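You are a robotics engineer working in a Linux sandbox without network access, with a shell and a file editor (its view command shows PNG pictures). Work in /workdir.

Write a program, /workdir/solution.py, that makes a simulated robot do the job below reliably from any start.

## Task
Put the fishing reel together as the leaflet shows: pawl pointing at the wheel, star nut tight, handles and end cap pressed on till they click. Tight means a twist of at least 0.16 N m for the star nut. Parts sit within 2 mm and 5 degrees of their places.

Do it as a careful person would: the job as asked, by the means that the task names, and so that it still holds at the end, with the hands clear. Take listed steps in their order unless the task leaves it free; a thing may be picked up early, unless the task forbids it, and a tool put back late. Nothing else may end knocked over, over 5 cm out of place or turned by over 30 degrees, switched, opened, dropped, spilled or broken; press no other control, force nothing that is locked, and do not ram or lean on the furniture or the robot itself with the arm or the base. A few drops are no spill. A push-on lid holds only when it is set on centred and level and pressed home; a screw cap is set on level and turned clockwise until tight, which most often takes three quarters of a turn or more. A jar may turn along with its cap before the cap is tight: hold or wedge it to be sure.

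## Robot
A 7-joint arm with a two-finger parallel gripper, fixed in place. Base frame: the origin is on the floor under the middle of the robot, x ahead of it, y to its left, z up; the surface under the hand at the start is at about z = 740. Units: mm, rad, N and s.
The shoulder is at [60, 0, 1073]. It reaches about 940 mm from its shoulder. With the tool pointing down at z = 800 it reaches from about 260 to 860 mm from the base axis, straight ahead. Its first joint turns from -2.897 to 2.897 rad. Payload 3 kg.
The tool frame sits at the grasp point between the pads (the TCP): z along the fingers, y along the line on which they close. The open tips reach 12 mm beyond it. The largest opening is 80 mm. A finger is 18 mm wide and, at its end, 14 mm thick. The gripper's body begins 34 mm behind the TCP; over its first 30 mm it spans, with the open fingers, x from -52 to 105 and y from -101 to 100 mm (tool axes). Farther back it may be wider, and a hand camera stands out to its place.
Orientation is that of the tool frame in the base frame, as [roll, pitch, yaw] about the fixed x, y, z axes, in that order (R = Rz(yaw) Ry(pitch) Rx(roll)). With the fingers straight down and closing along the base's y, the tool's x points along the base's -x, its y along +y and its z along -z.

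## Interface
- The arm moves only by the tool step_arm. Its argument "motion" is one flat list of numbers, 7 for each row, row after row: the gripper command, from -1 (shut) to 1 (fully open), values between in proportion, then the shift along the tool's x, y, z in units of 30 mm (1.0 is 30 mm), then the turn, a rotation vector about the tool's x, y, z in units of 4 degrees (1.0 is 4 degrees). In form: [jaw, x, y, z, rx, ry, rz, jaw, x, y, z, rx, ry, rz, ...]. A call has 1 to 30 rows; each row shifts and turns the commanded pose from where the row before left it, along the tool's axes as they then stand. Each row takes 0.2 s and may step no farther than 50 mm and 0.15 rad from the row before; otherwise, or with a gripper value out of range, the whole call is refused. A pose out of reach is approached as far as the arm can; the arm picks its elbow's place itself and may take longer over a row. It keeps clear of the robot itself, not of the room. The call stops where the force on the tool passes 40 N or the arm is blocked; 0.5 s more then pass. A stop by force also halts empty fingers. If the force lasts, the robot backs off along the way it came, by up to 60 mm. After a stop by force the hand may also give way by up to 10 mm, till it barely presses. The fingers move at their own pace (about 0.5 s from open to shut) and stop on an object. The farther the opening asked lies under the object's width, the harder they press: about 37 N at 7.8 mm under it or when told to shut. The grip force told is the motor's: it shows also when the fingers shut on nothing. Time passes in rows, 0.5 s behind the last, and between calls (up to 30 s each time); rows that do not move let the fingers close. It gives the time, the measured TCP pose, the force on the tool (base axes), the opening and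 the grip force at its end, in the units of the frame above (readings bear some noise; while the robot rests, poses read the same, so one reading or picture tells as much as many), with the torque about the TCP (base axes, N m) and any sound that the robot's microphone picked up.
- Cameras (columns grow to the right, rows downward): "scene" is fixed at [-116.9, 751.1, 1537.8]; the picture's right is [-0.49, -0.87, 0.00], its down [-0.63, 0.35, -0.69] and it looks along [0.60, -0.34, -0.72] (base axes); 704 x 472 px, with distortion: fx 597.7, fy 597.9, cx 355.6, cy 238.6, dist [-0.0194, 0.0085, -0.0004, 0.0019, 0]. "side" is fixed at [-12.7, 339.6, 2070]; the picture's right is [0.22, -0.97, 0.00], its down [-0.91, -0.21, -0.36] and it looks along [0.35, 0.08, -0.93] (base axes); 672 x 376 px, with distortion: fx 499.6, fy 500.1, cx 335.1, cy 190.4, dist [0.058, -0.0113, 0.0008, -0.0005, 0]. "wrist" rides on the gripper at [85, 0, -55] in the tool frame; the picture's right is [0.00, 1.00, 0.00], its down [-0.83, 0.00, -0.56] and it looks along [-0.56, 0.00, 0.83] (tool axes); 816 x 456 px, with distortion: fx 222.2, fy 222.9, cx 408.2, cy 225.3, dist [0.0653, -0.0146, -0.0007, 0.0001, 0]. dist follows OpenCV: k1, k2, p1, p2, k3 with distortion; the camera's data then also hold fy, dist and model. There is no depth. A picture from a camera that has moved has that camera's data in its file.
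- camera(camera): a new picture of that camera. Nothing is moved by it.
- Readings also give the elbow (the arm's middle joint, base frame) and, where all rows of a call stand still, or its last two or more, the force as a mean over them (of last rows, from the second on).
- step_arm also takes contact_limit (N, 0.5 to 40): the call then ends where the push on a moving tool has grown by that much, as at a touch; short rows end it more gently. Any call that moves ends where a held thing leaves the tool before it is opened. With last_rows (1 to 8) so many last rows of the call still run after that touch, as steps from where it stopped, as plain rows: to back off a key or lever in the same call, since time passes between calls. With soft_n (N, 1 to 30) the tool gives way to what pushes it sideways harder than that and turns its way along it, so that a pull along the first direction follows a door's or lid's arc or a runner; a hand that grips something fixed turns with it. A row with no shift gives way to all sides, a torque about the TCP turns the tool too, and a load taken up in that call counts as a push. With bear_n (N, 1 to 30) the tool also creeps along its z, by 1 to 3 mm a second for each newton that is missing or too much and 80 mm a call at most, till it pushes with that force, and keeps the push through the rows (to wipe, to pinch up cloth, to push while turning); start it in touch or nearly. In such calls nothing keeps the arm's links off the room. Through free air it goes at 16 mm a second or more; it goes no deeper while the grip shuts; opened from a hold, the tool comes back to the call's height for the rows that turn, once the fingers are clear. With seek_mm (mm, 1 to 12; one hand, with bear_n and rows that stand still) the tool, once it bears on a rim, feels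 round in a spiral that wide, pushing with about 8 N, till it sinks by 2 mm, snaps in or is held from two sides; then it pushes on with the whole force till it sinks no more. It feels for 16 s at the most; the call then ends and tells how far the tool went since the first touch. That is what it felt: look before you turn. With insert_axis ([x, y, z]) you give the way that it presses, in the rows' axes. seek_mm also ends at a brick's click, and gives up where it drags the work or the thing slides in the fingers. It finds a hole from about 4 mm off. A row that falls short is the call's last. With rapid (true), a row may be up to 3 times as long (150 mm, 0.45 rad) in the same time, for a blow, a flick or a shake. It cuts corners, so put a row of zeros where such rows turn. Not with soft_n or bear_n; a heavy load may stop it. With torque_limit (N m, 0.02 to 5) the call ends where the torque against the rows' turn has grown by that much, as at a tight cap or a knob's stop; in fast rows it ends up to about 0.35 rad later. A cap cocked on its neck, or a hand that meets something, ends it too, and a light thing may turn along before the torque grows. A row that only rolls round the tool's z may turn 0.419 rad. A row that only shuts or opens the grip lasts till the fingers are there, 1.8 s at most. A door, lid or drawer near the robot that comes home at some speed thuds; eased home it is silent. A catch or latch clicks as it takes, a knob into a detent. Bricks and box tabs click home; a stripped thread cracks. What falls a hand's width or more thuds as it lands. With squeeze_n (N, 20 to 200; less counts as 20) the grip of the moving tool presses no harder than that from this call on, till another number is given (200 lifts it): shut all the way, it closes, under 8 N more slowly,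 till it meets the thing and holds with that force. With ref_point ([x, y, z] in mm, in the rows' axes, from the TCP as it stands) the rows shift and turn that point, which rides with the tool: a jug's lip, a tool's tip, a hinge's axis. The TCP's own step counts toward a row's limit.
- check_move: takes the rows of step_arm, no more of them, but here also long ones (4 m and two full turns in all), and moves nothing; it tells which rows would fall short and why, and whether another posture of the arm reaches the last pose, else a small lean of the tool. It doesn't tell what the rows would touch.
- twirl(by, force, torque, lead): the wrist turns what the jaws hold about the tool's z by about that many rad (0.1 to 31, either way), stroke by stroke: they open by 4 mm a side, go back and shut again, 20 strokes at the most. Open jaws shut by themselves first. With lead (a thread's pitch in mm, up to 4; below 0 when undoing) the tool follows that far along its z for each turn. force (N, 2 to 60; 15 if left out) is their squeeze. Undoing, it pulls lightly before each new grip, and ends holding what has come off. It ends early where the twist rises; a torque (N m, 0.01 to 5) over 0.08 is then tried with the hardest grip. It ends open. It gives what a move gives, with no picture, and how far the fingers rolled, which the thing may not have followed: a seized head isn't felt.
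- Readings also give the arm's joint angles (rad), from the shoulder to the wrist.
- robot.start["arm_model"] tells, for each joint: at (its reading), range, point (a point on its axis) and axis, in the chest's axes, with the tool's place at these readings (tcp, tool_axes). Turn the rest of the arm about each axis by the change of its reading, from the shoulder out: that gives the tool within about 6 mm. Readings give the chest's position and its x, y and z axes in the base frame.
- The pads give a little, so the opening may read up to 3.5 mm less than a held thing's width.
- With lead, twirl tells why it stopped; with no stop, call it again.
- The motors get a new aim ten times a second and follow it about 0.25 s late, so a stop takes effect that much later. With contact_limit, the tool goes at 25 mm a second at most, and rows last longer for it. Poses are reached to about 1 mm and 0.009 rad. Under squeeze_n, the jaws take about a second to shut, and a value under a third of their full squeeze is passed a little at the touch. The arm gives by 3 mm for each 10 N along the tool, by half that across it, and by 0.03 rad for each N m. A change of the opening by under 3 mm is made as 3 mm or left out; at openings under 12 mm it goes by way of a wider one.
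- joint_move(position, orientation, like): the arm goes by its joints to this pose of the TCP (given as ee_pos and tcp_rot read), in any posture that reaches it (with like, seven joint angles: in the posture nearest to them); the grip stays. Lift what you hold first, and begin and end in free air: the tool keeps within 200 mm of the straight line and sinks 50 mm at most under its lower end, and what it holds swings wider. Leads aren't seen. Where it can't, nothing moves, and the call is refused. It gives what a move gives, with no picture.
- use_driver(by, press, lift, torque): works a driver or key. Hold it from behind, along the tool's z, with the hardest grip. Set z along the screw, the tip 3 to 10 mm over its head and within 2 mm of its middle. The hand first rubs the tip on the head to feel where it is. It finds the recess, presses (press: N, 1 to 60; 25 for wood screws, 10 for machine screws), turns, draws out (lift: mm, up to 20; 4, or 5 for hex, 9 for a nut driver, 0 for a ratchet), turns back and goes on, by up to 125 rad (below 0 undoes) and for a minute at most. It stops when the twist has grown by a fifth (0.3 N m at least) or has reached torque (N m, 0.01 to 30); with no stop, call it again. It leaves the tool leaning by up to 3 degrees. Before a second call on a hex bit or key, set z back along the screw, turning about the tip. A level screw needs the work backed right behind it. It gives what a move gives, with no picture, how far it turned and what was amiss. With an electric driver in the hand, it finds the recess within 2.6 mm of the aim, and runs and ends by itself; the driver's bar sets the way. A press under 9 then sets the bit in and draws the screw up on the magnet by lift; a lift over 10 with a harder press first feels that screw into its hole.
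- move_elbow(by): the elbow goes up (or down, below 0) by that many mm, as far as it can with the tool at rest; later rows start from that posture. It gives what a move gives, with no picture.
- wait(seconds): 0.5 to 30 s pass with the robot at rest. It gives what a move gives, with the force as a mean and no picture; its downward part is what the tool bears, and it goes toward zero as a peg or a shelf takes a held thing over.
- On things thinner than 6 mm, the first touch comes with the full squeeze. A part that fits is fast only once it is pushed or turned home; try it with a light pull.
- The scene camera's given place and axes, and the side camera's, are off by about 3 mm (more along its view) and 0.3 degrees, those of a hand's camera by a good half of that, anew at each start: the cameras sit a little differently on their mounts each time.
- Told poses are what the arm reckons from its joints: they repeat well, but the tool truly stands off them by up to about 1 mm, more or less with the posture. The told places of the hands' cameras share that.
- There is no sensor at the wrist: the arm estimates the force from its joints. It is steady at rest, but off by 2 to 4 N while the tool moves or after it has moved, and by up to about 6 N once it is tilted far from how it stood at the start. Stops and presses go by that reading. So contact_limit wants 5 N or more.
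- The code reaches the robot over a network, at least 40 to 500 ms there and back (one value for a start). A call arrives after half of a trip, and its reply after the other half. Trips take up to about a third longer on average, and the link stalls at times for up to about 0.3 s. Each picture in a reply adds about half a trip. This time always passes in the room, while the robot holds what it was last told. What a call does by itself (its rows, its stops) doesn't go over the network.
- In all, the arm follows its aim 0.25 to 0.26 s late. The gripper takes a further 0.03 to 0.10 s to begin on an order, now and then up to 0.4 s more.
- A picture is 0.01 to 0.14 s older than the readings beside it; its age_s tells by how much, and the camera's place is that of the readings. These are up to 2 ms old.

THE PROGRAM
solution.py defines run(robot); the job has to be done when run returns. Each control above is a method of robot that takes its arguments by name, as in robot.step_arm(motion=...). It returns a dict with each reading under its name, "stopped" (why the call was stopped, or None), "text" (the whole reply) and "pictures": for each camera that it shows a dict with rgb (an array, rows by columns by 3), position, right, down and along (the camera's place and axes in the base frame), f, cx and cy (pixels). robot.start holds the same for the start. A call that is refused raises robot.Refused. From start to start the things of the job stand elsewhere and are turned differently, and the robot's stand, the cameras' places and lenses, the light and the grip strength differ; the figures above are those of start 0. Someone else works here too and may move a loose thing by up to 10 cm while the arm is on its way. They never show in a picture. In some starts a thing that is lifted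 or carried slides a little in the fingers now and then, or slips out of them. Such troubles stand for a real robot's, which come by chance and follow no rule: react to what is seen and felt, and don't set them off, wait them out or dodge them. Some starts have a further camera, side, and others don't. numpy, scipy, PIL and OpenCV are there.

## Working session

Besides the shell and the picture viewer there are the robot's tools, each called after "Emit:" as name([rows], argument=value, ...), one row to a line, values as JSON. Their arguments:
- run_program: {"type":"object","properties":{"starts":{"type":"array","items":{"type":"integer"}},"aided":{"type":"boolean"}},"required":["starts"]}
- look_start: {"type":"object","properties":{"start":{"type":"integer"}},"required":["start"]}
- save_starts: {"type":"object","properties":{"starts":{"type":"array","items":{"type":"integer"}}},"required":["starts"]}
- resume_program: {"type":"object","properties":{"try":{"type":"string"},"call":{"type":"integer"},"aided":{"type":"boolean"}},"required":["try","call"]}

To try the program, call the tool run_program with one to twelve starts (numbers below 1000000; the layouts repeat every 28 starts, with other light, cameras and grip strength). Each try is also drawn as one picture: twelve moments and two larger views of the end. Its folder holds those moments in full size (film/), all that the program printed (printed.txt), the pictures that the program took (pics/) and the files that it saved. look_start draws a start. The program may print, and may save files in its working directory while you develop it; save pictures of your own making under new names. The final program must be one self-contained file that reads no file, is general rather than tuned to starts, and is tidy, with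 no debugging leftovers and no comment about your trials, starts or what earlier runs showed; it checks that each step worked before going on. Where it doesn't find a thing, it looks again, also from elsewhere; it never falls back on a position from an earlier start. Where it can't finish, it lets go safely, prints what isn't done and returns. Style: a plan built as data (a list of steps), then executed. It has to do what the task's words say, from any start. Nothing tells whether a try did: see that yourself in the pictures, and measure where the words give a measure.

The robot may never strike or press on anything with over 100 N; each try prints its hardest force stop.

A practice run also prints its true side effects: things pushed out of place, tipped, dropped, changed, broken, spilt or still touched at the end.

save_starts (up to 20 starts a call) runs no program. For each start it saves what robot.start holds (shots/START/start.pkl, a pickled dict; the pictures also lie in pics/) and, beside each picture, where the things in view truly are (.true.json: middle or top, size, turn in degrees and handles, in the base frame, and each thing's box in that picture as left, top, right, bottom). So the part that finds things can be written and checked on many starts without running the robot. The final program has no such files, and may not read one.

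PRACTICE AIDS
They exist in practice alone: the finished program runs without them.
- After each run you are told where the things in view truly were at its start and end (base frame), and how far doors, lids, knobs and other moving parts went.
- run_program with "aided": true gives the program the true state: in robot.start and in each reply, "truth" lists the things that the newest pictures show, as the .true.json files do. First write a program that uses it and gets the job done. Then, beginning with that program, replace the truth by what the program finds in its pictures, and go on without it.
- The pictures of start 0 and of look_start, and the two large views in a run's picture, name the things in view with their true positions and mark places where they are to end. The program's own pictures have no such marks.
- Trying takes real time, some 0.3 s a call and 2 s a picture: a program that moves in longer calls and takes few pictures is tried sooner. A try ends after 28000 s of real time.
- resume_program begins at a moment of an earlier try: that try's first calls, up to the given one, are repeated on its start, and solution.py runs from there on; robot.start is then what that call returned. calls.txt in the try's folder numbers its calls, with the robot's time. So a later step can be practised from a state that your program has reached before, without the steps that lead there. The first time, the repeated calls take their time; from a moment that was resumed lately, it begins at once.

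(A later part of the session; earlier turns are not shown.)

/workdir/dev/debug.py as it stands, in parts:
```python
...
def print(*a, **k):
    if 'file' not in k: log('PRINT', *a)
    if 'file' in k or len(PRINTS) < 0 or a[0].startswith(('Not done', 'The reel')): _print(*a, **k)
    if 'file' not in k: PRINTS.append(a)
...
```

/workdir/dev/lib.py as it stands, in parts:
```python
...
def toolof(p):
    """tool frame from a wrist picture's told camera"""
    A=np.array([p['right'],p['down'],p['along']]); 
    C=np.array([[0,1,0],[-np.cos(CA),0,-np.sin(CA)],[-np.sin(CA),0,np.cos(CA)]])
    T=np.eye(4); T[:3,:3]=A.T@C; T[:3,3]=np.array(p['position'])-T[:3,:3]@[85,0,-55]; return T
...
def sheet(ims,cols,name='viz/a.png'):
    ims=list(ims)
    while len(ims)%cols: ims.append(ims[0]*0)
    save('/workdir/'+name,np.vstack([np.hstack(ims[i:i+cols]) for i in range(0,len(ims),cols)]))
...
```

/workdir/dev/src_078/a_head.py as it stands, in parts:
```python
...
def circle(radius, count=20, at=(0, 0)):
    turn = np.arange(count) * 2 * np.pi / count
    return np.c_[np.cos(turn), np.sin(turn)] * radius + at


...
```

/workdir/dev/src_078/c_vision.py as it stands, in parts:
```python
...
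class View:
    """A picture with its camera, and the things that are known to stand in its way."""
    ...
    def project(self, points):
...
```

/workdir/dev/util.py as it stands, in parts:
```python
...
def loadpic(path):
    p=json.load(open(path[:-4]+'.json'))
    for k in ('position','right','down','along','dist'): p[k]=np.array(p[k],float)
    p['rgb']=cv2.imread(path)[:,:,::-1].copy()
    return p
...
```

```bash
cd /workdir/runs/078_start245 && ls pics | head -4; grep -n camera calls.txt | awk '{printf "%s@%s ", NR, $2}' | cut -c1-1700; echo; cat pics/$(ls pics | grep json | sed -n 30p); cat /workdir/dev/lib.py
```

```text
000_scene.json
000_scene.png
000_side.json
000_side.png
1@1.1 2@4.3 3@9.1 4@12.2 5@14.5 6@22.1 7@27.4 8@47.9 9@64.8 10@74.4 11@77.2 12@83.7 13@107.7 14@118.7 15@121.4 16@129.8 17@147.5 18@162.4 19@165.5 20@207.0 21@226.8 22@241.1 23@243.9 24@254.0 25@275.6 26@279.5 27@284.7 28@296.1 29@299.5 30@302.9 31@309.5 32@319.9 33@330.9 34@367.3 35@370.7 36@374.1 37@378.7 38@384.1 39@399.1 40@405.7 41@409.1 42@412.4 43@418.8 44@434.6 45@461.3 46@492.1 47@496.2 48@502.3 49@517.0 50@566.1 51@575.7 52@596.8 53@608.5 54@612.5 55@621.7 56@640.4 57@644.1 58@652.5 59@669.8 60@697.7 61@701.0 62@704.4 63@710.4 64@713.7 65@740.0 66@744.2 67@765.0 68@769.1 69@776.4 70@782.2 71@785.5 72@788.9 73@797.4 74@811.2 75@820.1 76@836.7 77@840.4 78@844.2 79@850.0 80@856.4 81@862.1 82@874.0 83@879.4 84@886.6 85@901.2 86@925.8 87@929.1 88@932.5 89@937.1 90@942.5 91@956.2 92@963.1 93@966.5 94@970.6 95@978.9 96@992.7 97@1010.0 98@1046.8 99@1049.9 100@1057.0 101@1060.4 102@1063.7 103@1072.3 104@1087.7 105@1102.3 106@1138.5 107@1142.3 108@1146.9 109@1156.3 110@1160.9 111@1165.5 112@1177.5 113@1182.8 114@1189.3 115@1193.8 116@1200.4 117@1213.9 118@1231.4 119@1234.8 120@1238.2 121@1243.8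 122@1250.2 123@1263.4 124@1304.8 125@1309.4 126@1333.4 127@1336.8 128@1340.2 129@1344.8 130@1350.2 131@1364.5 132@1371.2 133@1374.8 134@1378.3 135@1386.7 136@1400.3 137@1417.0 138@1442.5 139@1446.2 140@1450.0 141@1459.7 142@1469.7 143@1474.1 144@1481.6 145@1496.4 146@1501.8 147@1509.3 148@1526.4 149@1560.2 150@1576.3 

{"position": [294.6, 702.6, 838.0], "right": [-0.9649, 0.2627, 0.0007], "down": [0.1386, 0.5069, 0.8508], "along": [0.2232, 0.821, -0.5255], "f": 222.2, "cx": 408.2, "cy": 225.3, "fy": 222.9, "dist": [0.0653, -0.0146, -0.0007, 0.0001, 0], "model": "radial", "age_s": 0.044}import sys,glob; sys.path.insert(0,'/workdir/dev')
from util import loadpic,save,start,truth,tri,onplane,ortho
import json,pickle,time
exec(''.join(open(f).read() for f in sorted(glob.glob(__import__('os').environ.get('SRC','/workdir/src')+'/*.py'))))
np.set_printoptions(precision=2,suppress=True,linewidth=160)
def toolof(p):
    """tool frame from a wrist picture's told camera"""
    A=np.array([p['right'],p['down'],p['along']]); 
    C=np.array([[0,1,0],[-np.cos(CA),0,-np.sin(CA)],[-np.sin(CA),0,np.cos(CA)]])
    T=np.eye(4); T[:3,:3]=A.T@C; T[:3,3]=np.array(p['position'])-T[:3,:3]@[85,0,-55]; return T
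CA=np.arctan2(.5619,.8272)
def draw(p,view,things,screens=(),k=4,pad=14,size=None):
    px=[view.trace(t,screens)[1] for t in things]; allp=np.concatenate(px)
    if not len(allp): allp=view.project(things[0].place[None])
    c=(allp.min(0)+allp.max(0))/2; h=(allp.max(0)-allp.min(0)).max()/2+pad
    size=size or int(2*h*k); k=size/(2*h)
    M=np.array([[-k,0,size/2+k*c[0]],[0,-k,size/2+k*c[1]]])
    im=cv2.warpAffine(p['rgb'],M,(size,size),flags=cv2.INTER_CUBIC)
    for q in allp@M[:,:2].T+M[:,2]: cv2.circle(im,(int(q[0]*16),int(q[1]*16)),18,(255,0,255),-1,cv2.LINE_AA,4)
    return im
def sheet(ims,cols,name='viz/a.png'):
    ims=list(ims)
    while len(ims)%cols: ims.append(ims[0]*0)
    save('/workdir/'+name,np.vstack([np.hstack(ims[i:i+cols]) for i in range(0,len(ims),cols)]))
_cal={}
def calib(s):
    if s not in _cal:
        st=start(s); p=st['pictures']['wrist']; T=np.eye(4); T[:3,:3]=Rotation.from_euler('xyz',st['tcp_rot']).as_matrix(); T[:3,3]=st['ee_pos']
        v=View(p); G=np.stack(np.meshgrid(*[np.arange(-5.6,5.7,.7)]*3),-1).reshape(-1,3)
        t,q=fit(search(pad_shape(80),[T],G,[v]),[v],(5,5,5,.01,.01,.01)); _cal[s]=v.axes@(T[:3,3]-t.place)
    return _cal[s]
def getview(run,n,opening=80):
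    d=glob.glob(f'/workdir/runs/{run}' if '_' in run else f'/workdir/runs/{run}_*')[0]; s=int(d.split('start')[-1])
    p=loadpic(f'{d}/pics/{n:03d}_wrist.png'); v=View(p,[Thing(hand_shape(opening),toolof(p))],calib(s)); v.p=p; return v
def dataset(run,tags=None):
    """yields (start, meta entry, view, base pose)"""
    for d in sorted(glob.glob(f'/workdir/runs/{run}_*')):
        s=int(d.split('start')[-1]); meta=pickle.load(open(d+'/meta.pkl','rb')); S=[m for m in meta if m['tag']=='S'][0]
        c,sn=np.cos(np.radians(S['yaw'])),np.sin(np.radians(S['yaw'])); R=np.array([[c,-sn],[sn,c]]); pos=R@((R.T@S['S']/10).round()*10)
        files=sorted(glob.glob(d+'/pics/*_wrist.png'))[1:]
        for f,m in zip(files,[m for m in meta if m['tag']!='S']):
            if tags and m['tag'] not in tags: continue
            p=loadpic(f); T=np.eye(4); T[:3,:3]=Rotation.from_euler('xyz',m['rot']).as_matrix(); T[:3,3]=m['ee']; m['T']=T
            v=View(p,[Thing(hand_shape(80),T)],calib(s)); v.p=p
            v.table_tone=tone(s)
            yield s,m,v,frame((*pos,740),S['yaw'])
def tune(build,x0,items,name='',sig=.7,rot=.01):
    x=np.array(x0,float); k=len(x); D=[np.zeros(4) for _ in items]
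    for reach in (3,2.5,2,1.5,1.25,1.25):
        sh=build(x); shs=[build(x+1e-5*e) for e in np.eye(k)]
        H=np.eye(k)*.02; b=(x0-x)*.02; keep=[]; R=[]
        for (pose0,v,scr),d in zip(items,D):
            pose=frame(d[:3])@pose0@frame(yaw=d[3]); X,Tn=sh.edges(pose,v.eye); seen=v.sees(X,[Thing(sh,pose),*scr])
            if seen.sum()<5: keep.append(None); continue
            X,Tn=X[seen],Tn[seen]; px=v.project(X); al=unit(v.project(X+.1*Tn)-px); n=np.c_[-al[:,1],al[:,0]]
            off,cl=nearest_edges(v,px,n,reach); w=cl**2/(1+(off/(.3*reach))**2)
            J=np.zeros((len(X),k))
            for i,s2 in enumerate(shs):
                Y=s2.edges(pose,v.eye)[0]
                if len(Y)==len(seen): J[:,i]=((v.project(Y[seen])-px)*n).sum(1)/1e-5
            K=np.array([((v.project(X+.01*e)-px)*n).sum(1)/.01 for e in np.eye(3)]+[((v.project(X+1e-4*np.cross(pose[:3,2],X-pose[:3,3]))-px)*n).sum(1)/1e-4*np.pi/180]).T
            P=np.diag(1/np.array([sig,sig,sig*.7,rot])**2); A=K.T@(K*w[:,None])+P; Bm=K.T@(J*w[:,None]); g=K.T@(w*off)-P@d
            H+=J.T@(J*w[:,None])-Bm.T@np.linalg.solve(A,Bm); b+=J.T@(w*off)-Bm.T@np.linalg.solve(A,g); keep.append((A,Bm,g)); R.append(off[cl>.35])
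        dx=np.linalg.solve(H,b); x=x+dx
        for d,kk in zip(D,keep):
            if kk: d+=np.linalg.solve(kk[0],kk[2]-kk[1]@dx)
    print(name,x,'res',round(np.median(np.abs(np.concatenate(R))),2),'pose sd',np.std(D,0),np.mean(D,0)); return x
HEIGHT=dict(wheel=10,bearing=8,washer=4,collar=9,pawl=12,nut=13,cap=18,spool=47,handle=31)
def truepose(t):
    k=t['name'].split()[-1]; c=np.array(t['centre'],float)
    if k=='handle': return frame((*c[:2],751.3),t['yaw'],88.5)@frame((0,0,-15.5))
    z=755 if k in('bearing','washer') else 740
    if k=='pawl': return frame((*c[:2],z),t['yaw']-180)@frame((-6.5,0,0))
    return frame((*c[:2],z),t['yaw'])
def nearest_truth(m):
    c=[t for t in m['truth'] if m['tag'] in t['name']]
    return min(c,key=lambda t:np.hypot(*(np.array(t['centre'][:2])-m['ee'][:2]))) if c else None
def tone(s): return View(start(s)['pictures']['wrist']).find_table_tone()

KN={k.name:k for k in PARTS}
class FakeArm(Arm):
    def __init__(s,r):
        s.reading=r['reading']; s.opening=r['opening']; s.shoulder=np.array([60,0,1073.]); s.snapped=False
        s.load=r['load'] and Thing(KN[r['load'][0]].shape,r['load'][1])
    def can_follow(s,poses): return True
    def picture(s): return s.pic
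def replay(run,pic=None,rec=None):
    """job at the moment of that picture, and its view"""
    d=glob.glob(f'/workdir/runs/{run}')[0]
    r=rec or [r for r in pickle.load(open(d+'/rec.pkl','rb')) if r['tag']=='look' and r['pic']==pic][0]
    j=Job.__new__(Job); j.arm=FakeArm(r); b=j.bench=Bench(); j.eye=Eye(j.arm,b); j.planner=Planner(j.arm,b); j.r=r
    if r['base'] is not None:
        b.base,b.rack,b.leaflet=(Thing(k.shape,r[n]) for k,n in ((BASE,'base'),(RACK,'rack'),(LEAFLET,'leaflet')))
    b.table_outline=r['outline']; b.loose={KN[n]:[Thing(KN[n].shape,p) for p in v] for n,v in r['loose'].items()}; b.mounted={PLAN[i]:p for i,p in r['mounted'].items()}
    j.eye.shift,j.eye.table_tone=r['shift'],r['tone']; b.home=[PLAN[i] for i in r.get('home',range(r['step'] or 0))]; b.fallen={KN[n] for n in r.get('fallen',[])}; j.eye.base_fits=r.get('fits',3)
    f=sorted(glob.glob(d+'/pics/*_wrist.png'),key=lambda f:int(f.split('/')[-1].split('_')[0]))[r['pic']]
    j.arm.pic=loadpic(f); v=j.eye.look(); v.p=j.arm.pic; j.step=PLAN[r['step']] if r['step'] is not None else None
    return j,v
def recs(run): return pickle.load(open(glob.glob(f'/workdir/runs/{run}')[0]+'/rec.pkl','rb'))
```

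```bash
cd /workdir && cat src/b_models.py src/c_vision.py
```

```text
# ---------------------------------------------------------------- models

# Colours as (mean, spread) of [log red/green, log blue/green, log green], less the table's.
# Some have several means: matt, gleaming and shaded, or from afar and from close by.
BRASS = [(0.64, -0.86, 0.15), (0.42, -0.58, 0.85), (0.76, -1.15, -0.40)], (0.15, 0.26, 0.60)
BLACK = [(0.35, 0.00, -0.45), (0.42, -0.02, -0.95)], (0.12, 0.10, 0.40)
RED = [(1.30, -0.12, -0.30), (1.50, -0.22, -1.10)], (0.30, 0.14, 0.50)
STEEL = (0.40, -0.04, 0.35), (0.11, 0.13, 0.60)
CREAM = (0.42, -0.11, 0.63), (0.11, 0.13, 0.42)
LEATHER = [(0.68, -0.60, 0.35), (0.77, -0.70, 0.27)], (0.10, 0.14, 0.40)
SEAL = [(0.85, -0.06, 0.05), (1.20, -0.20, -0.28), (1.30, -0.28, -0.95)], (0.25, 0.12, 0.50)
VARNISH = [(0.88, -0.42, -0.26), (0.85, -0.47, -0.70)], (0.20, 0.20, 0.40)
WOOD = (0.66, -0.44, 0.00), (0.12, 0.14, 0.55)
BLUE = (0.14, 0.18, -0.12), (0.14, 0.07, 0.50)
TABLE = (0.00, 0.00, 0.00), (0.16, 0.10, 0.60)
PAPER = (0.42, -0.16, 0.20), (0.12, 0.14, 0.60)

TABLE_TOP = 740.0
RIDGES, RACK_TOP, RIDGE_TOP = (-50, 0, 50), 7.5, 15.0
SPINDLE_TOP = np.array([0.0, 0.0, 140.0])
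PAWL_PIN = np.array([0.0, -41.7, 45.5])
HANDLE_PINS = {'right pin': np.array([-54.2, 0.0, 46.5]), 'left pin': np.array([54.2, 0.0, 46.5])}
CAMERA = np.array([85.0, 0.0, -55.0])


def disc_shape(radius, height, rings, colour, paint_radius, wall_shows=True):
    shape = Shape().drum(radius, 0, height, outlined=wall_shows).rings(height, radius, *rings)
    if wall_shows:
        shape.rings(0, radius)
    return shape.paint(colour, level(circle(paint_radius), height), np.r_[circle(radius + 7), circle(1, 5)])


def wheel_shape():
    shape = Shape().drum(18.5, 0, 9.8, outlined=False).rings(0.3, 19.1).rings(9.8, 18.5, 6)
    return shape.paint(BRASS, level(circle(12), 10), np.r_[circle(26), circle(1, 5)])


def pawl_shape():
    turn = np.radians(np.linspace(69.5, 290.5, 14))
    outline = np.r_[7.15 * np.c_[np.cos(turn), np.sin(turn)], [[20.4, 0]]]
    shape = Shape().drum(7.15, 0, 11.6).block(outline, 0, 11.6)
    shape.loop(level(outline, 11.6)).loop(level(outline, 0))
    shape.rings(11.6, 3.45).rings(0, 3.45).line((20.4, 0, 0), (20.4, 0, 11.6))
    face = [(6, 0), (7, 2), (7, -2), (9, 0), (11, 0), (13, 0), (2, 5), (2, -5)]
    core = [(0, 3), (0, -3), (2, 0), (4, 3), (4, -3), (6, 0)]
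    return shape.paint(RED, np.r_[level(face, 11.6), level(core, 2)], circle(21, at=(5, 0)))


def nut_shape():
    shape, outline = Shape().drum(16.1, 0, 12.3, outlined=False).rings(12.3, 5.25), []
    lobe = [(15.4, -4.8), (22.4, -4), (23.9, -2), (23.9, 2), (22.4, 4), (15.4, 4.8), (13.9, 8)]
    for yaw in range(0, 360, 60):
        corners = apply(frame(yaw=yaw), level(lobe, 12.3))
        shape.block(corners[:6, :2], 0, 12.3)
        outline.extend(corners)
    face = np.r_[circle(10.5, 12), circle(19, 6)]
    return shape.loop(np.array(outline)).paint(STEEL, level(face, 12.3), np.r_[circle(31), circle(1, 5)])


def pin_shape(shape, at):
    """Adds one of the spool's pins."""
    return shape.drum(2.8, 28.7, 46, at).rings(46, 2.1, at=at).rings(28.7, 2.8, at=at)


def spool_shape():
    shape = Shape(2.5).drum(70.3, 0, 28.7, outlined=False).drum(20.9, 28.7, 42.9, outlined=False)
    shape.rings(28.7, 70.3).rings(42.9, 20.9, 14.45)
    shape.spacing = 1.2
    for pin in HANDLE_PINS.values():
        pin_shape(shape, pin[:2])
    return shape.paint(VARNISH, level(np.r_[circle(40), circle(63)], 28.7), circle(90))


def knob_shape(shape, at, foot):
    """Adds a handle that stands upright."""
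    for low, high, radius, top_radius in ((0, 19, 10.6, 10.6), (19, 27.3, 10.6, 11.9), (27.3, 31, 11.9, 8.2)):
        shape.drum(radius, foot + low, foot + high, at, top_radius)
    return shape.rings(foot, 10.4, 3.4, at=at).rings(foot + 27.3, 11.9, at=at).rings(foot + 31, 8.2, at=at)


def handle_shape():
    """The origin is at the mouth of the hole; z points to the head."""
    core = [(0, y, z) for y in (-5, 0, 5) for z in (7, 13, 19, 25)]
    return knob_shape(Shape(), (0, 0), 0).paint(CREAM, core, circle(27))


@functools.lru_cache(maxsize=None)
def marks_shape(covered):
    """What shows the spool's turn: its pins, with handles on the first so many of them."""
    shape = Shape()
    for index, pin in enumerate(HANDLE_PINS.values()):
        knob_shape(shape, pin[:2], 30) if index < covered else pin_shape(shape, pin[:2])
    return shape


def cap_shape():
    shape = Shape(mouth=6.15).drum(8.8, 0, 13.8).drum(8.8, 13.8, 18, top_radius=5)
    shape.rings(0, 8.8, shape.mouth).rings(8, 8.8).rings(13.8, 8.8).rings(18, 5)
    return shape.paint(BRASS, level(np.r_[circle(4, 6), circle(1.5, 3)], 15), np.r_[circle(15), circle(20)])


def base_shape():
    """The origin is on the table under the spindle; x points to the foot at the back."""
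    board = rectangle(-84.8, 100.1, -85.1, 85.1)
    shape = Shape(3).block(board, 0, 28).loop(level(board, 28)).drum(72, 28, 35, outlined=False).rings(35, 72)
    shape.rings(28, 72).block(rectangle(88, 93, -36, 36), 28, 46).block(rectangle(70, 90, -10, 10), 28, 35)
    shape.spacing = 1.2
    shape.drum(9, 35, 39.5, outlined=False).rings(39.5, 9).drum(4.75, 39.5, SPINDLE_TOP[2]).rings(SPINDLE_TOP[2], 4)
    shape.drum(2.5, 35, PAWL_PIN[2], PAWL_PIN[:2], outlined=False)
    for x in (-9.5, 9.5):
        guide = rectangle(x - 1.6, x + 1.6, -50.1, -33.2)
        shape.block(guide, 35, 38.4).loop(level(guide, 38.4))
    wood = [(x, y) for x in (-76, -60, 60, 76, 92) for y in (-62, 62, -78, 78)] + [(-79, 0), (0, 79), (0, -79)]
    beside = [(x, y) for x in (-70, 0, 90) for y in (-110, 110)]
    return shape.paint(BLUE, level(circle(58), 35)).paint(WOOD, level(wood, 28), beside)


def rack_shape():
    board = rectangle(-30, 30, -80, 80)
    shape = Shape(3).block(board, 0, RACK_TOP).loop(level(board, RACK_TOP))
    for y in RIDGES:
        shape.block(rectangle(-25, 25, y - 3.5, y + 3.5), RACK_TOP, RIDGE_TOP)
    wood = [(x, y) for x in (-22, 0, 22) for y in (-73, -25, 25, 73)]
    beside = [(x, y) for x in (-42, 42) for y in (-60, -20, 20, 60)] + [(0, -90), (0, 90)]
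    return shape.paint(WOOD, level(wood, RACK_TOP), beside)


def leaflet_shape():
    """The origin is the middle of the lower edge; the sheet leans back along x."""
    sheet = np.array([[0, -210, 3], [0, 210, 3], [112, 210, 265], [112, -210, 265]], float)
    shape = Shape(6).solid(np.r_[sheet, sheet + [8, 0, 0]]).block(rectangle(0, 190, -210, 210), 0, 4).loop(sheet)
    across = np.linspace(-200, 200, 21)
    before = [(-12, y) for y in across] + [(8, y) for y in (-245, -235, -225, 225, 235, 245)]
    return shape.paint(PAPER, [(x, y, 12) for x in (5, 12) for y in across], before)


@functools.lru_cache(maxsize=None)
def hand_shape(opening):
    """The gripper, its camera and the wrist, in the tool's axes."""
    shape = Shape()
    for side in (-1, 1):
        tip = [(x, y, z) for x in (-9, 9) for y in (0, 14) for z in (-6, 12)]
        shank = [(x, y, z) for x in (-10.5, 10.5) for y, z in ((8, -6), (15, -5), (26, -21), (26, -34), (11, -34))]
        for corners in (tip, shank):
            shape.solid((np.array(corners, float) + [0, opening / 2, 0]) * [1, side, 1])
    shape.solid(np.r_[level(rectangle(-22, 22, -101, 101), -34), level(rectangle(-32, 32, -102, 102), -62),
                      level(rectangle(-32, 32, -102, 102), -100)])
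    return shape


def body_shape():
    """What rides on the hand outside the camera's view."""
    shape = Shape().block(rectangle(-54, -28, -45, 45), -90, -38).drum(62, -265, -100, outlined=False)
    camera = [(x, y, z) for y in (-45, 45) for x, z in ((95, -49), (106, -60), (90, -95), (70, -64))]
    return shape.solid(camera).block(rectangle(30, 90, -30, 30), -125, -75)


def pad_shape(opening):
    """The edges of the two dark pads, on which the hand's camera is calibrated."""
    lines = np.array([[(8.8, 9.43, -4), (8.8, 9.43, 7.5)], [(-7, 8.42, -5.47), (7, 8.42, -5.47)],
                      [(8.8, 1, 9.5), (8.8, 8, 9.5)], [(8.8, 1.5, -5.47), (8.8, 7.5, -5.47)],
                      [(8.8, 14.39, -3.5), (8.8, 14.39, 7.5)]]) + [0, opening / 2, 0]
    shape = Shape(0.9)
    for start, end in np.r_[lines, lines * [1, -1, 1]]:
        shape.line(start, end)
    return shape


@dataclass(eq=False)
class Kind:
    """A sort of thing. period: the turn after which it looks the same, 0 if it is round.
    width: between the pads. hold: how high over its foot the grasp point belongs.
    tilts: the least, the best and the greatest tilt of the tool against its axis.
    can_lie: whether it can be taken from its side. flank: the bearing of the side on which it would lie.
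    grip_period: the turn from one way of gripping it to the next.
    leans: in which it may rest, on its side or its head."""
    name: str
    shape: Shape
    period: float = 0.0
    height: float = 0.0
    width: float = 0.0
    hold: float = 13.0
    tilts: tuple = (-25, 0, 28)
    can_lie: bool = False
    flank: float = 0.0
    grip_period: float = 15.0
    leans: tuple = (87.5,)

    def yaws(self, step):
        return np.arange(0, self.period or 1, step)

    def middle(self, thing):
        return apply(thing.pose, UP * self.height / 2)

    def is_on_edge(self, thing):
        return lean_of(thing.pose) > 60 and not self.can_lie

    def stances(self, step, fallen=False):
        """The poses in which it rests on a level surface at the origin, in groups that look alike."""
        groups = [[frame(yaw=yaw) for yaw in self.yaws(step)]]
        for lean in self.leans if fallen else self.leans[:self.can_lie]:
            tipped = frame(pitch=lean) @ frame(-UP * self.height / 2, -self.flank)
            tipped[2, 3] -= apply(tipped, self.shape.skin)[:, 2].min()
            poses = [frame(yaw=yaw) @ tipped for yaw in np.arange(0, 360, step)]
            groups += [[tipped]] if lean == 180 else np.array_split(poses, 4 if fallen else 2)
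        return groups

    def leanings(self):
        """The poses in which it is propped on an edge, with its rim on a level surface, in groups of like slope."""
        return [[frame(UP * self.width / 2 * np.sin(np.radians(lean)), way, lean) @ frame(yaw=yaw)
                 for lean in leans for way in range(0, 360, 15) for yaw in self.yaws(15)]
                for leans in ((10, 15, 20), (25, 30), (35, 40))]


BODY = body_shape()
BASE = Kind('reel base', base_shape(), 360)
RACK = Kind('rack', rack_shape(), 180)
LEAFLET = Kind('leaflet', leaflet_shape(), 360)
WHEEL = Kind('click wheel', wheel_shape(), 0, 10, 37)
PAWL = Kind('pawl', pawl_shape(), 360, 12, 14, 19.5, (24, 28, 30), flank=69.5, grip_period=360)
BEARING = Kind('bearing', disc_shape(13, 7.7, [10.7, 8.1, 5.5], SEAL, 9.4, False), 0, 8, 26, 14)
SPOOL = Kind('spool', spool_shape(), 180, 43, 42, 46, (-12, 0, 24))
WASHER = Kind('washer', disc_shape(14.9, 3.2, [5.55], LEATHER, 10.5, False), 0, 4, 30, 10)
COLLAR = Kind('collar', disc_shape(16.8, 8.7, [5.7], BLACK, 11.5), 0, 9, 34)
NUT = Kind('star nut', nut_shape(), 60, 13, 44, flank=30, grip_period=60)
HANDLE = Kind('handle', handle_shape(), 0, 31, 22, 22.5, (-10, 55, 62), can_lie=True, leans=(87.5, 180))
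CAP = Kind('end cap', cap_shape(), 0, 18, 18, 14.5, (-25, 0, 62), can_lie=True, leans=(90, 134, 180))
PARTS = (SPOOL, WHEEL, PAWL, BEARING, WASHER, COLLAR, NUT, HANDLE, CAP)


# ---------------------------------------------------------------- pictures

LIKELY, CREDIBLE, SURE, CERTAIN = 0.3, 0.38, 0.45, 0.62     # scores of a sighting
WHITE = np.log(255 + 8)


class View:
    """A picture with its camera, and the things that are known to stand in its way."""

    def __init__(self, picture, screens=(), shift=(0, 0, 0), table_tone=(0, 0, 0)):
        self.axes = np.array([picture['right'], picture['down'], picture['along']], float)
        self.eye = np.array(picture['position'], float) + np.dot(shift, self.axes)
        self.focal = np.array([picture['f'], picture.get('fy', picture['f'])])
        self.middle = np.array([picture['cx'], picture['cy']])
        self.distortion = picture.get('dist', [0] * 5)
        self.screens = list(screens)
        image = cv2.GaussianBlur(np.asarray(picture['rgb'], np.float32), (0, 0), 0.6)
        self.size = np.array(image.shape[1::-1])
        across, down = (cv2.Scharr(image, cv2.CV_32F, *way) / 32 for way in ((1, 0), (0, 1)))
        self.slopes = np.dstack([(a * b).mean(2) for a, b in ((across, across), (across, down), (down, down))])
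        self.light = cv2.GaussianBlur(image.mean(2), (0, 0), 2.5) + 40
        red, green, blue = np.moveaxis(np.log(image + 8), 2, 0)
        self.tones = np.dstack([red - green, blue - green, green])
        self.table_tone = np.array(table_tone, float)

    def project(self, points):
        local = (points - self.eye) @ self.axes.T
        depth = np.maximum(local[..., 2], 1e-3)
        x, y = np.clip(local[..., 0] / depth, -2, 2), np.clip(local[..., 1] / depth, -2, 2)
        k1, k2, p1, p2, k3 = self.distortion
        r2 = np.minimum(x * x + y * y, 5.0)
        scale = 1 + r2 * (k1 + r2 * (k2 + r2 * k3))
        bent = np.stack([x * scale + 2 * p1 * x * y + p2 * (r2 + 2 * x * x),
                         y * scale + p1 * (r2 + 2 * y * y) + 2 * p2 * x * y], -1)
        return bent * self.focal + self.middle

    def sees(self, points, screens=()):
        pixels = self.project(points)
        seen = ((pixels > 3) & (pixels < self.size - 4)).all(1) & ((points - self.eye) @ self.axes[2] > 10)
        for thing in (*self.screens, *screens):
            seen[seen] = thing.shape.entry(thing.pose, self.eye, points[seen]) >= 1
        return seen

    @staticmethod
    def sample(image, pixels):
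        """Reads an image at a 2-D array of pixel positions."""
        return cv2.remap(image, pixels.astype(np.float32), None, cv2.INTER_LINEAR, borderMode=cv2.BORDER_REPLICATE)

    def find_table_tone(self):
        """The colour of the blue-green table top, to which all other colours are referred."""
        tones = self.tones[::4, ::4].reshape(-1, 3)
        cloth = tones[(tones[:, 0] < -0.2) & (np.abs(tones[:, 1]) < 0.2)]
        return np.median(cloth if len(cloth) > 100 else tones, axis=0)

    def tones_at(self, points):
        return self.sample(self.tones, self.project(points)) - self.table_tone

    def likeness(self, colour, points):
        """From 0 to 1: how like the colour the picture is at a 2-D array of points. Where the red is at its brightest,
        it may fall somewhat short."""
        (means, spread), tones = colour, self.tones_at(points)
        reddest = WHITE - tones[..., 2] - self.table_tone[2] - self.table_tone[0]
        shown = [mean - np.multiply.outer(np.clip(mean[0] - reddest, 0, 0.3), [1, 0, 0])
                 for mean in np.atleast_2d(means)]
        return np.exp(-0.5 * np.min([(((tones - mean) / spread) ** 2).sum(-1) for mean in shown], axis=0))

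    def contrast(self, pixels, normals):
        """The strength of edges across the normals, in grey values per pixel, and the same from 0 to 1."""
        xx, xy, yy = np.moveaxis(self.sample(self.slopes, pixels), -1, 0)
        nx, ny = normals[..., 0], normals[..., 1]
        power = np.maximum(xx * nx * nx + 2 * xy * nx * ny + yy * ny * ny, 0)
        strength = np.sqrt(power)
        aligned = power / (xx + yy + 1e-6)
        return strength, aligned ** 2 * strength / (strength + 0.03 * self.sample(self.light, pixels))

    def trace(self, thing, screens=()):
        """The thing's visible edge points: in the room, in the picture, their normals there, and px per mm.
        Points that fall together in the picture count once."""
        points, tangents = thing.shape.edges(thing.pose, self.eye)
        seen = np.flatnonzero(self.sees(points, (thing, *screens)))
        cells = np.round(self.project(points[seen]) / self.focal * np.linalg.norm(thing.place - self.eye))
        seen = seen[np.unique(cells @ [1, 1j], return_index=True)[1]]
        points, tangents = points[seen], tangents[seen]
        pixels = self.project(points)
        motion = np.stack([self.project(points + 0.1 * axis) - pixels for axis in np.eye(3)], -1) / 0.1
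        along = unit(np.einsum('nij,nj->ni', motion, tangents))
        return points, pixels, np.c_[-along[:, 1], along[:, 0]], motion


def search(shape, poses, shifts, views, screens=()):
    """Tries every pose with every shift and gives the thing whose edges lie best in the views."""
    best_score, best_pose = -1.0, poses[0]
    for pose in poses:
        total, count = np.zeros(len(shifts)), 8.0
        for view in views:
            points, pixels, normals, motion = view.trace(Thing(shape, pose), screens)
            if len(points):
                total += view.contrast(pixels + np.einsum('nij,sj->sni', motion, shifts), normals)[1].sum(1)
                count += len(points)
        if total.max() / count > best_score:
            best_score, best_pose = total.max() / count, frame(shifts[total.argmax()]) @ pose
    return Thing(shape, best_pose)


def nearest_edges(view, pixels, normals, reach):
    """For each point, how far along its normal the likeliest edge lies (px), and how clear that edge is."""
    steps = np.arange(-reach - 0.5, reach + 0.6, 0.25)
    strength, clearness = view.contrast(pixels[:, None] + steps[:, None] * normals[:, None], normals[:, None])
    strength = cv2.GaussianBlur(strength, (7, 1), 1.5)
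    before, here, after = strength[:, :-2], strength[:, 1:-1], strength[:, 2:]
    merit = clearness[:, 1:-1] * ((here > before) & (here >= after))
    rows = np.arange(len(pixels))
    best = (merit * np.sqrt(here) * np.exp(-(steps[1:-1] / reach) ** 2)).argmax(1)
    a, b, c = before[rows, best], here[rows, best], after[rows, best]
    return steps[best + 1] + 0.125 * np.clip((c - a) / (2 * b - a - c + 1e-6), -1, 1), merit[rows, best]


def fit(thing, views, slack, screens=(), axes=np.eye(3), reaches=(3, 3, 2, 1.5, 1.25, 1.25)):
    """Moves the thing onto its edges in the views. slack tells how far it may be off along and about
    the axes. Gives the fitted thing and the share of its edges that were found."""
    scale = np.r_[slack[:3], np.radians(slack[3:])]
    state, pose, support = np.zeros(6), thing.pose, 0.0
    for reach in reaches:
        matrix, pull, found, count = np.eye(6), -state, 0.0, 8.0
        for view in views:
            points, pixels, normals, motion = view.trace(Thing(thing.shape, pose), screens)
            if len(points):
                offsets, clearness = nearest_edges(view, pixels, normals, reach)
                rates = np.einsum('ni,nij->nj', normals, motion)
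                rates = np.c_[rates @ axes, np.cross(points - pose[:3, 3], rates) @ axes] * scale
                weights = 3 * clearness ** 2 / (1 + (offsets / (0.35 * reach)) ** 2)
                matrix += rates.T @ (rates * weights[:, None])
                pull = pull + rates.T @ (weights * offsets)
                found += ((clearness > 0.35) & (np.abs(offsets) < 0.8)).sum()
                count += len(points)
        state = state + np.linalg.solve(matrix, pull)
        pose = thing.pose.copy()
        pose[:3, 3] += axes @ (state * scale)[:3]
        pose[:3, :3] = Rotation.from_rotvec(axes @ (state * scale)[3:]).as_matrix() @ pose[:3, :3]
        support = found / count
    return Thing(thing.shape, pose), support


def colour_match(thing, view, screens):
    """From 0 to 1: how well a part's colour shows in the view; a third of its points is enough.
    A mouth that faces the camera has to be dark."""
    (colour, points, _), = thing.shape.paints
    points = apply(thing.pose, points)
    points = points[view.sees(points, screens)]
    match = min(1.0, 3 * view.likeness(colour, points[None]).mean()) if len(points) else 0.0
    if thing.shape.mouth and thing.pose[:3, 2] @ unit(thing.place - view.eye) > 0.3:
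        mouth = apply(thing.pose, level(circle(0.55 * thing.shape.mouth), 0))
        brightness = np.median(view.tones_at(mouth[None])[..., 2])
        match *= np.interp(brightness, (-1.2, -0.7), (1, 0.6))
    return match


def breadth(thing, view, screens):
    """From 0.5 to 1: edges that lie along one line in the picture, as any stray edge does, count half."""
    pixels = view.trace(thing, screens)[1]
    if len(pixels) < 3:
        return 0.5
    length, width = np.linalg.svd(pixels - pixels.mean(0), compute_uv=False)
    return np.interp(width / length, (0.1, 0.3), (0.5, 1))


def ground_height(spots, things):
    """The height of whatever is uppermost at the spots."""
    floor = level(spots, TABLE_TOP)
    depth = np.ones(len(floor))
    for thing in things:
        near = np.linalg.norm(spots - thing.place[:2], axis=1) < np.linalg.norm(thing.shape.skin, axis=1).max()
        entry = thing.shape.entry(thing.pose, floor[near] + 300 * UP, floor[near], shrink=0)
        depth[near] = np.minimum(depth[near], entry)
    return TABLE_TOP + 300 * (1 - depth)


class Chart:
    """The table seen from above, put together from several views."""
    CELL = 2.5

    def __init__(self, views, middle, extent, supports=(), screens=()):
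        self.views, self.screens = views, (*supports, *screens)
        self.grid = lattice(-extent, extent, -extent, extent, self.CELL) + middle[:2]
        spots, size = self.grid.reshape(-1, 2), self.grid.shape[:2]
        self.ground = maximum_filter(ground_height(spots, supports).reshape(size), 5)
        coarse = np.dstack([self.grid, self.ground + 12])[::2, ::2]
        masks = [view.sees(coarse.reshape(-1, 3), self.screens).reshape(coarse.shape[:2]) for view in views]
        self.masks = [cv2.resize(mask.astype(np.float32), size[::-1]) for mask in masks]
        cloth = cv2.morphologyEx((self.likeness(TABLE, 0) > 0.4).astype(np.uint8), cv2.MORPH_OPEN, np.ones((9, 9)))
        hull = cv2.convexHull(cv2.findNonZero(cloth if cloth.any() else cloth + 1))
        self.on_table = cv2.fillConvexPoly(np.zeros(size, np.uint8), hull, 1)
        self.table_outline = self.grid[hull[:, 0, 1], hull[:, 0, 0]].astype(np.float32)

    def likeness(self, colour, height):
        points = np.dstack([self.grid, self.ground + height])
        total = sum(view.likeness(colour, points) * mask for view, mask in zip(self.views, self.masks))
        return (total / np.maximum(sum(self.masks), 1)).astype(np.float32)

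    def response(self, image, inside, outside):
        """At every cell, the image's mean over the offsets inside less its mean over those outside."""
        reach = int(np.abs(np.r_[inside, outside]).max() / self.CELL) + 2
        kernel = np.zeros((2 * reach + 1,) * 2, np.float32)
        for offsets, sign in ((inside, 1), (outside, -1)):
            np.add.at(kernel, tuple((offsets / self.CELL + reach).round().astype(int).T), sign / max(len(offsets), 1))
        return cv2.filter2D(image, -1, kernel, borderType=cv2.BORDER_CONSTANT)

    def peaks(self, kind, poses, count):
        """Where the kind's colours show best in one of these poses."""
        images = [self.likeness(colour, apply(poses[0], inside)[:, 2].mean())
                  for colour, inside, _ in kind.shape.paints]
        best, choice = np.zeros(self.ground.shape), np.zeros(self.ground.shape, int)
        for index, pose in enumerate(poses):
            turn = frame(yaw=heading(pose[:3, 1]) - 90)
            responses = [self.response(image, apply(pose, inside)[:, :2], apply(turn, level(outside, 0))[:, :2])
                         for image, (_, inside, outside) in zip(images, kind.shape.paints)]
            score = np.prod(np.maximum(responses, 0), axis=0) * self.on_table
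            choice[score > best] = index
            best = np.maximum(best, score)
        best **= 1 / len(images)
        cells = np.argwhere((best == maximum_filter(best, 9)) & (best > 0.1))
        cells = sorted(map(tuple, cells), key=lambda cell: -best[cell])[:count]
        return [(best[cell], frame((*self.grid[cell], self.ground[cell])), poses[choice[cell]]) for cell in cells]

    def find_base(self):
        """The reel's base, which is set up with its front to the robot; None if it is not seen."""
        bearing = heading(self.grid.mean((0, 1)))
        found = self.find(BASE, 1, [[frame(yaw=bearing + turn) for turn in range(-87, 88, 6)]])
        return next((base for score, base in found if score > LIKELY), None)

    def find(self, kind, count=3, stances=None):
        """The likeliest sightings of a kind of thing, as (score, thing), best first."""
        found = []
        shifts = level(lattice(-7.5, 7.5, -7.5, 7.5, 1.5).reshape(-1, 2), 0)
        for poses in stances or kind.stances(6 if kind.period == 180 else 15):
            for strength, spot, stance in self.peaks(kind, poses, count + 1):
                nearby = poses if kind in PARTS else [frame(yaw=turn) @ stance for turn in np.arange(-4.5, 5, 1.5)]
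                thing = search(kind.shape, [spot @ pose for pose in nearby], shifts, self.views, self.screens)
                thing, support = fit(thing, self.views, (3, 3, kind in PARTS, 0, 0, 5), self.screens)
                found.append((np.sqrt(strength * support), thing))
        best = []
        for score, thing in sorted(found, key=lambda sighting: -sighting[0]):
            if all(np.linalg.norm(kind.middle(thing) - kind.middle(other)) > 18 for _, other in best):
                best.append((score, thing))
        return best[:count]
```

```bash
cd /workdir && export OMP_NUM_THREADS=1 && cat > dev/t75.py <<'EOF'
exec(open('/workdir/dev/lib.py').read())
d='/workdir/runs/078_start245/pics/'
fs=sorted(glob.glob(d+'*_wrist.png'))
ims=[]
for n in [int(a) for a in sys.argv[1:]]:
    p=loadpic(fs[n]); T=toolof(p); v=View(p); im=p['rgb'].copy()
    q=v.project(np.array([[366,860,753.]]))[0]; cv2.circle(im,(int(q[0]),int(q[1])),14,(255,0,255),1)
    im=np.ascontiguousarray(im[::-1,::-1]); im=cv2.resize(im,(544,304),interpolation=cv2.INTER_AREA)
    cv2.putText(im,f'{n} {T[:3,3].round()}',(5,295),0,.5,(255,255,0),1); ims.append(im)
sheet(ims,3)
for n in range(24,len(fs)):
    T=toolof(loadpic(fs[n])) if n<60 else None
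    if T is not None: print(n,T[:3,3].round(),end='; ')
EOF
python3 dev/t75.py 25 26 27 28 29 30 31 32 33 34 35 36; sed -n 135,165p runs/078_start245/calls.txt | tr '\n' ';'
```

```text
24 [322. 800. 823.]; 25 [483. 580. 925.]; 26 [483. 581. 926.]; 27 [321. 799. 823.]; 28 [ 189.  591. 1030.]; 29 [ 385.  462. 1030.]; 30 [ 547.  294. 1030.]; 31 [425. 623. 891.]; 32 [482. 362. 818.]; 33 [485. 371. 798.]; 34 [ 422.  207. 1030.]; 35 [ 302.  363. 1030.]; 36 [ 128.  452. 1029.]; 37 [ 310.  674. 1030.]; 38 [ 605.  428. 1031.]; 39 [392. 730. 823.]; 40 [ 189.  589. 1029.]; 41 [ 384.  462. 1032.]; 42 [ 547.  294. 1029.]; 43 [434. 749. 855.]; 44 [490. 369. 812.]; 45 [478. 360. 798.]; 46 [ 419.   40. 1031.]; 47 [ 262.  315. 1029.]; 48 [491. 376. 811.]; 49 [487. 365. 798.]; 50 [503. 311. 798.]; 51 [497. 345. 798.]; 52 [481. 287. 798.]; 53 [481. 287. 798.]; 54 [501. 325. 808.]; 55 [502. 319. 797.]; 56 [471. 267. 798.]; 57 [530. 373. 798.]; 58 [648. 284. 809.]; 59 [628. 273. 797.]; 135 231.2 s step_arm;136 234.3 s step_arm;137 240.9 s step_arm;138 241.1 s camera;139 242.5 s step_arm;140 243.7 s step_arm;141 243.9 s camera;142 248.2 s check_move;143 250.0 s step_arm;144 253.8 s step_arm;145 254.0 s camera;146 255.6 s check_move;147 257.5 s step_arm;148 259.6 s step_arm;149 261.4 s step_arm;150 262.3 s step_arm;151 263.6 s step_arm;152 265.1 s step_arm;153 266.8 s step_arm;154 267.2 s check_move;155 269.4 s step_arm;156 270.7 s step_arm;157 271.8 s step_arm;158 272.2 s check_move;159 275.3 s step_arm;160 275.6 s camera;161 276.1 s check_move;162 279.3 s step_arm;163 279.5 s camera;164 280.1 s check_move;165 284.5 s step_arm;
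```

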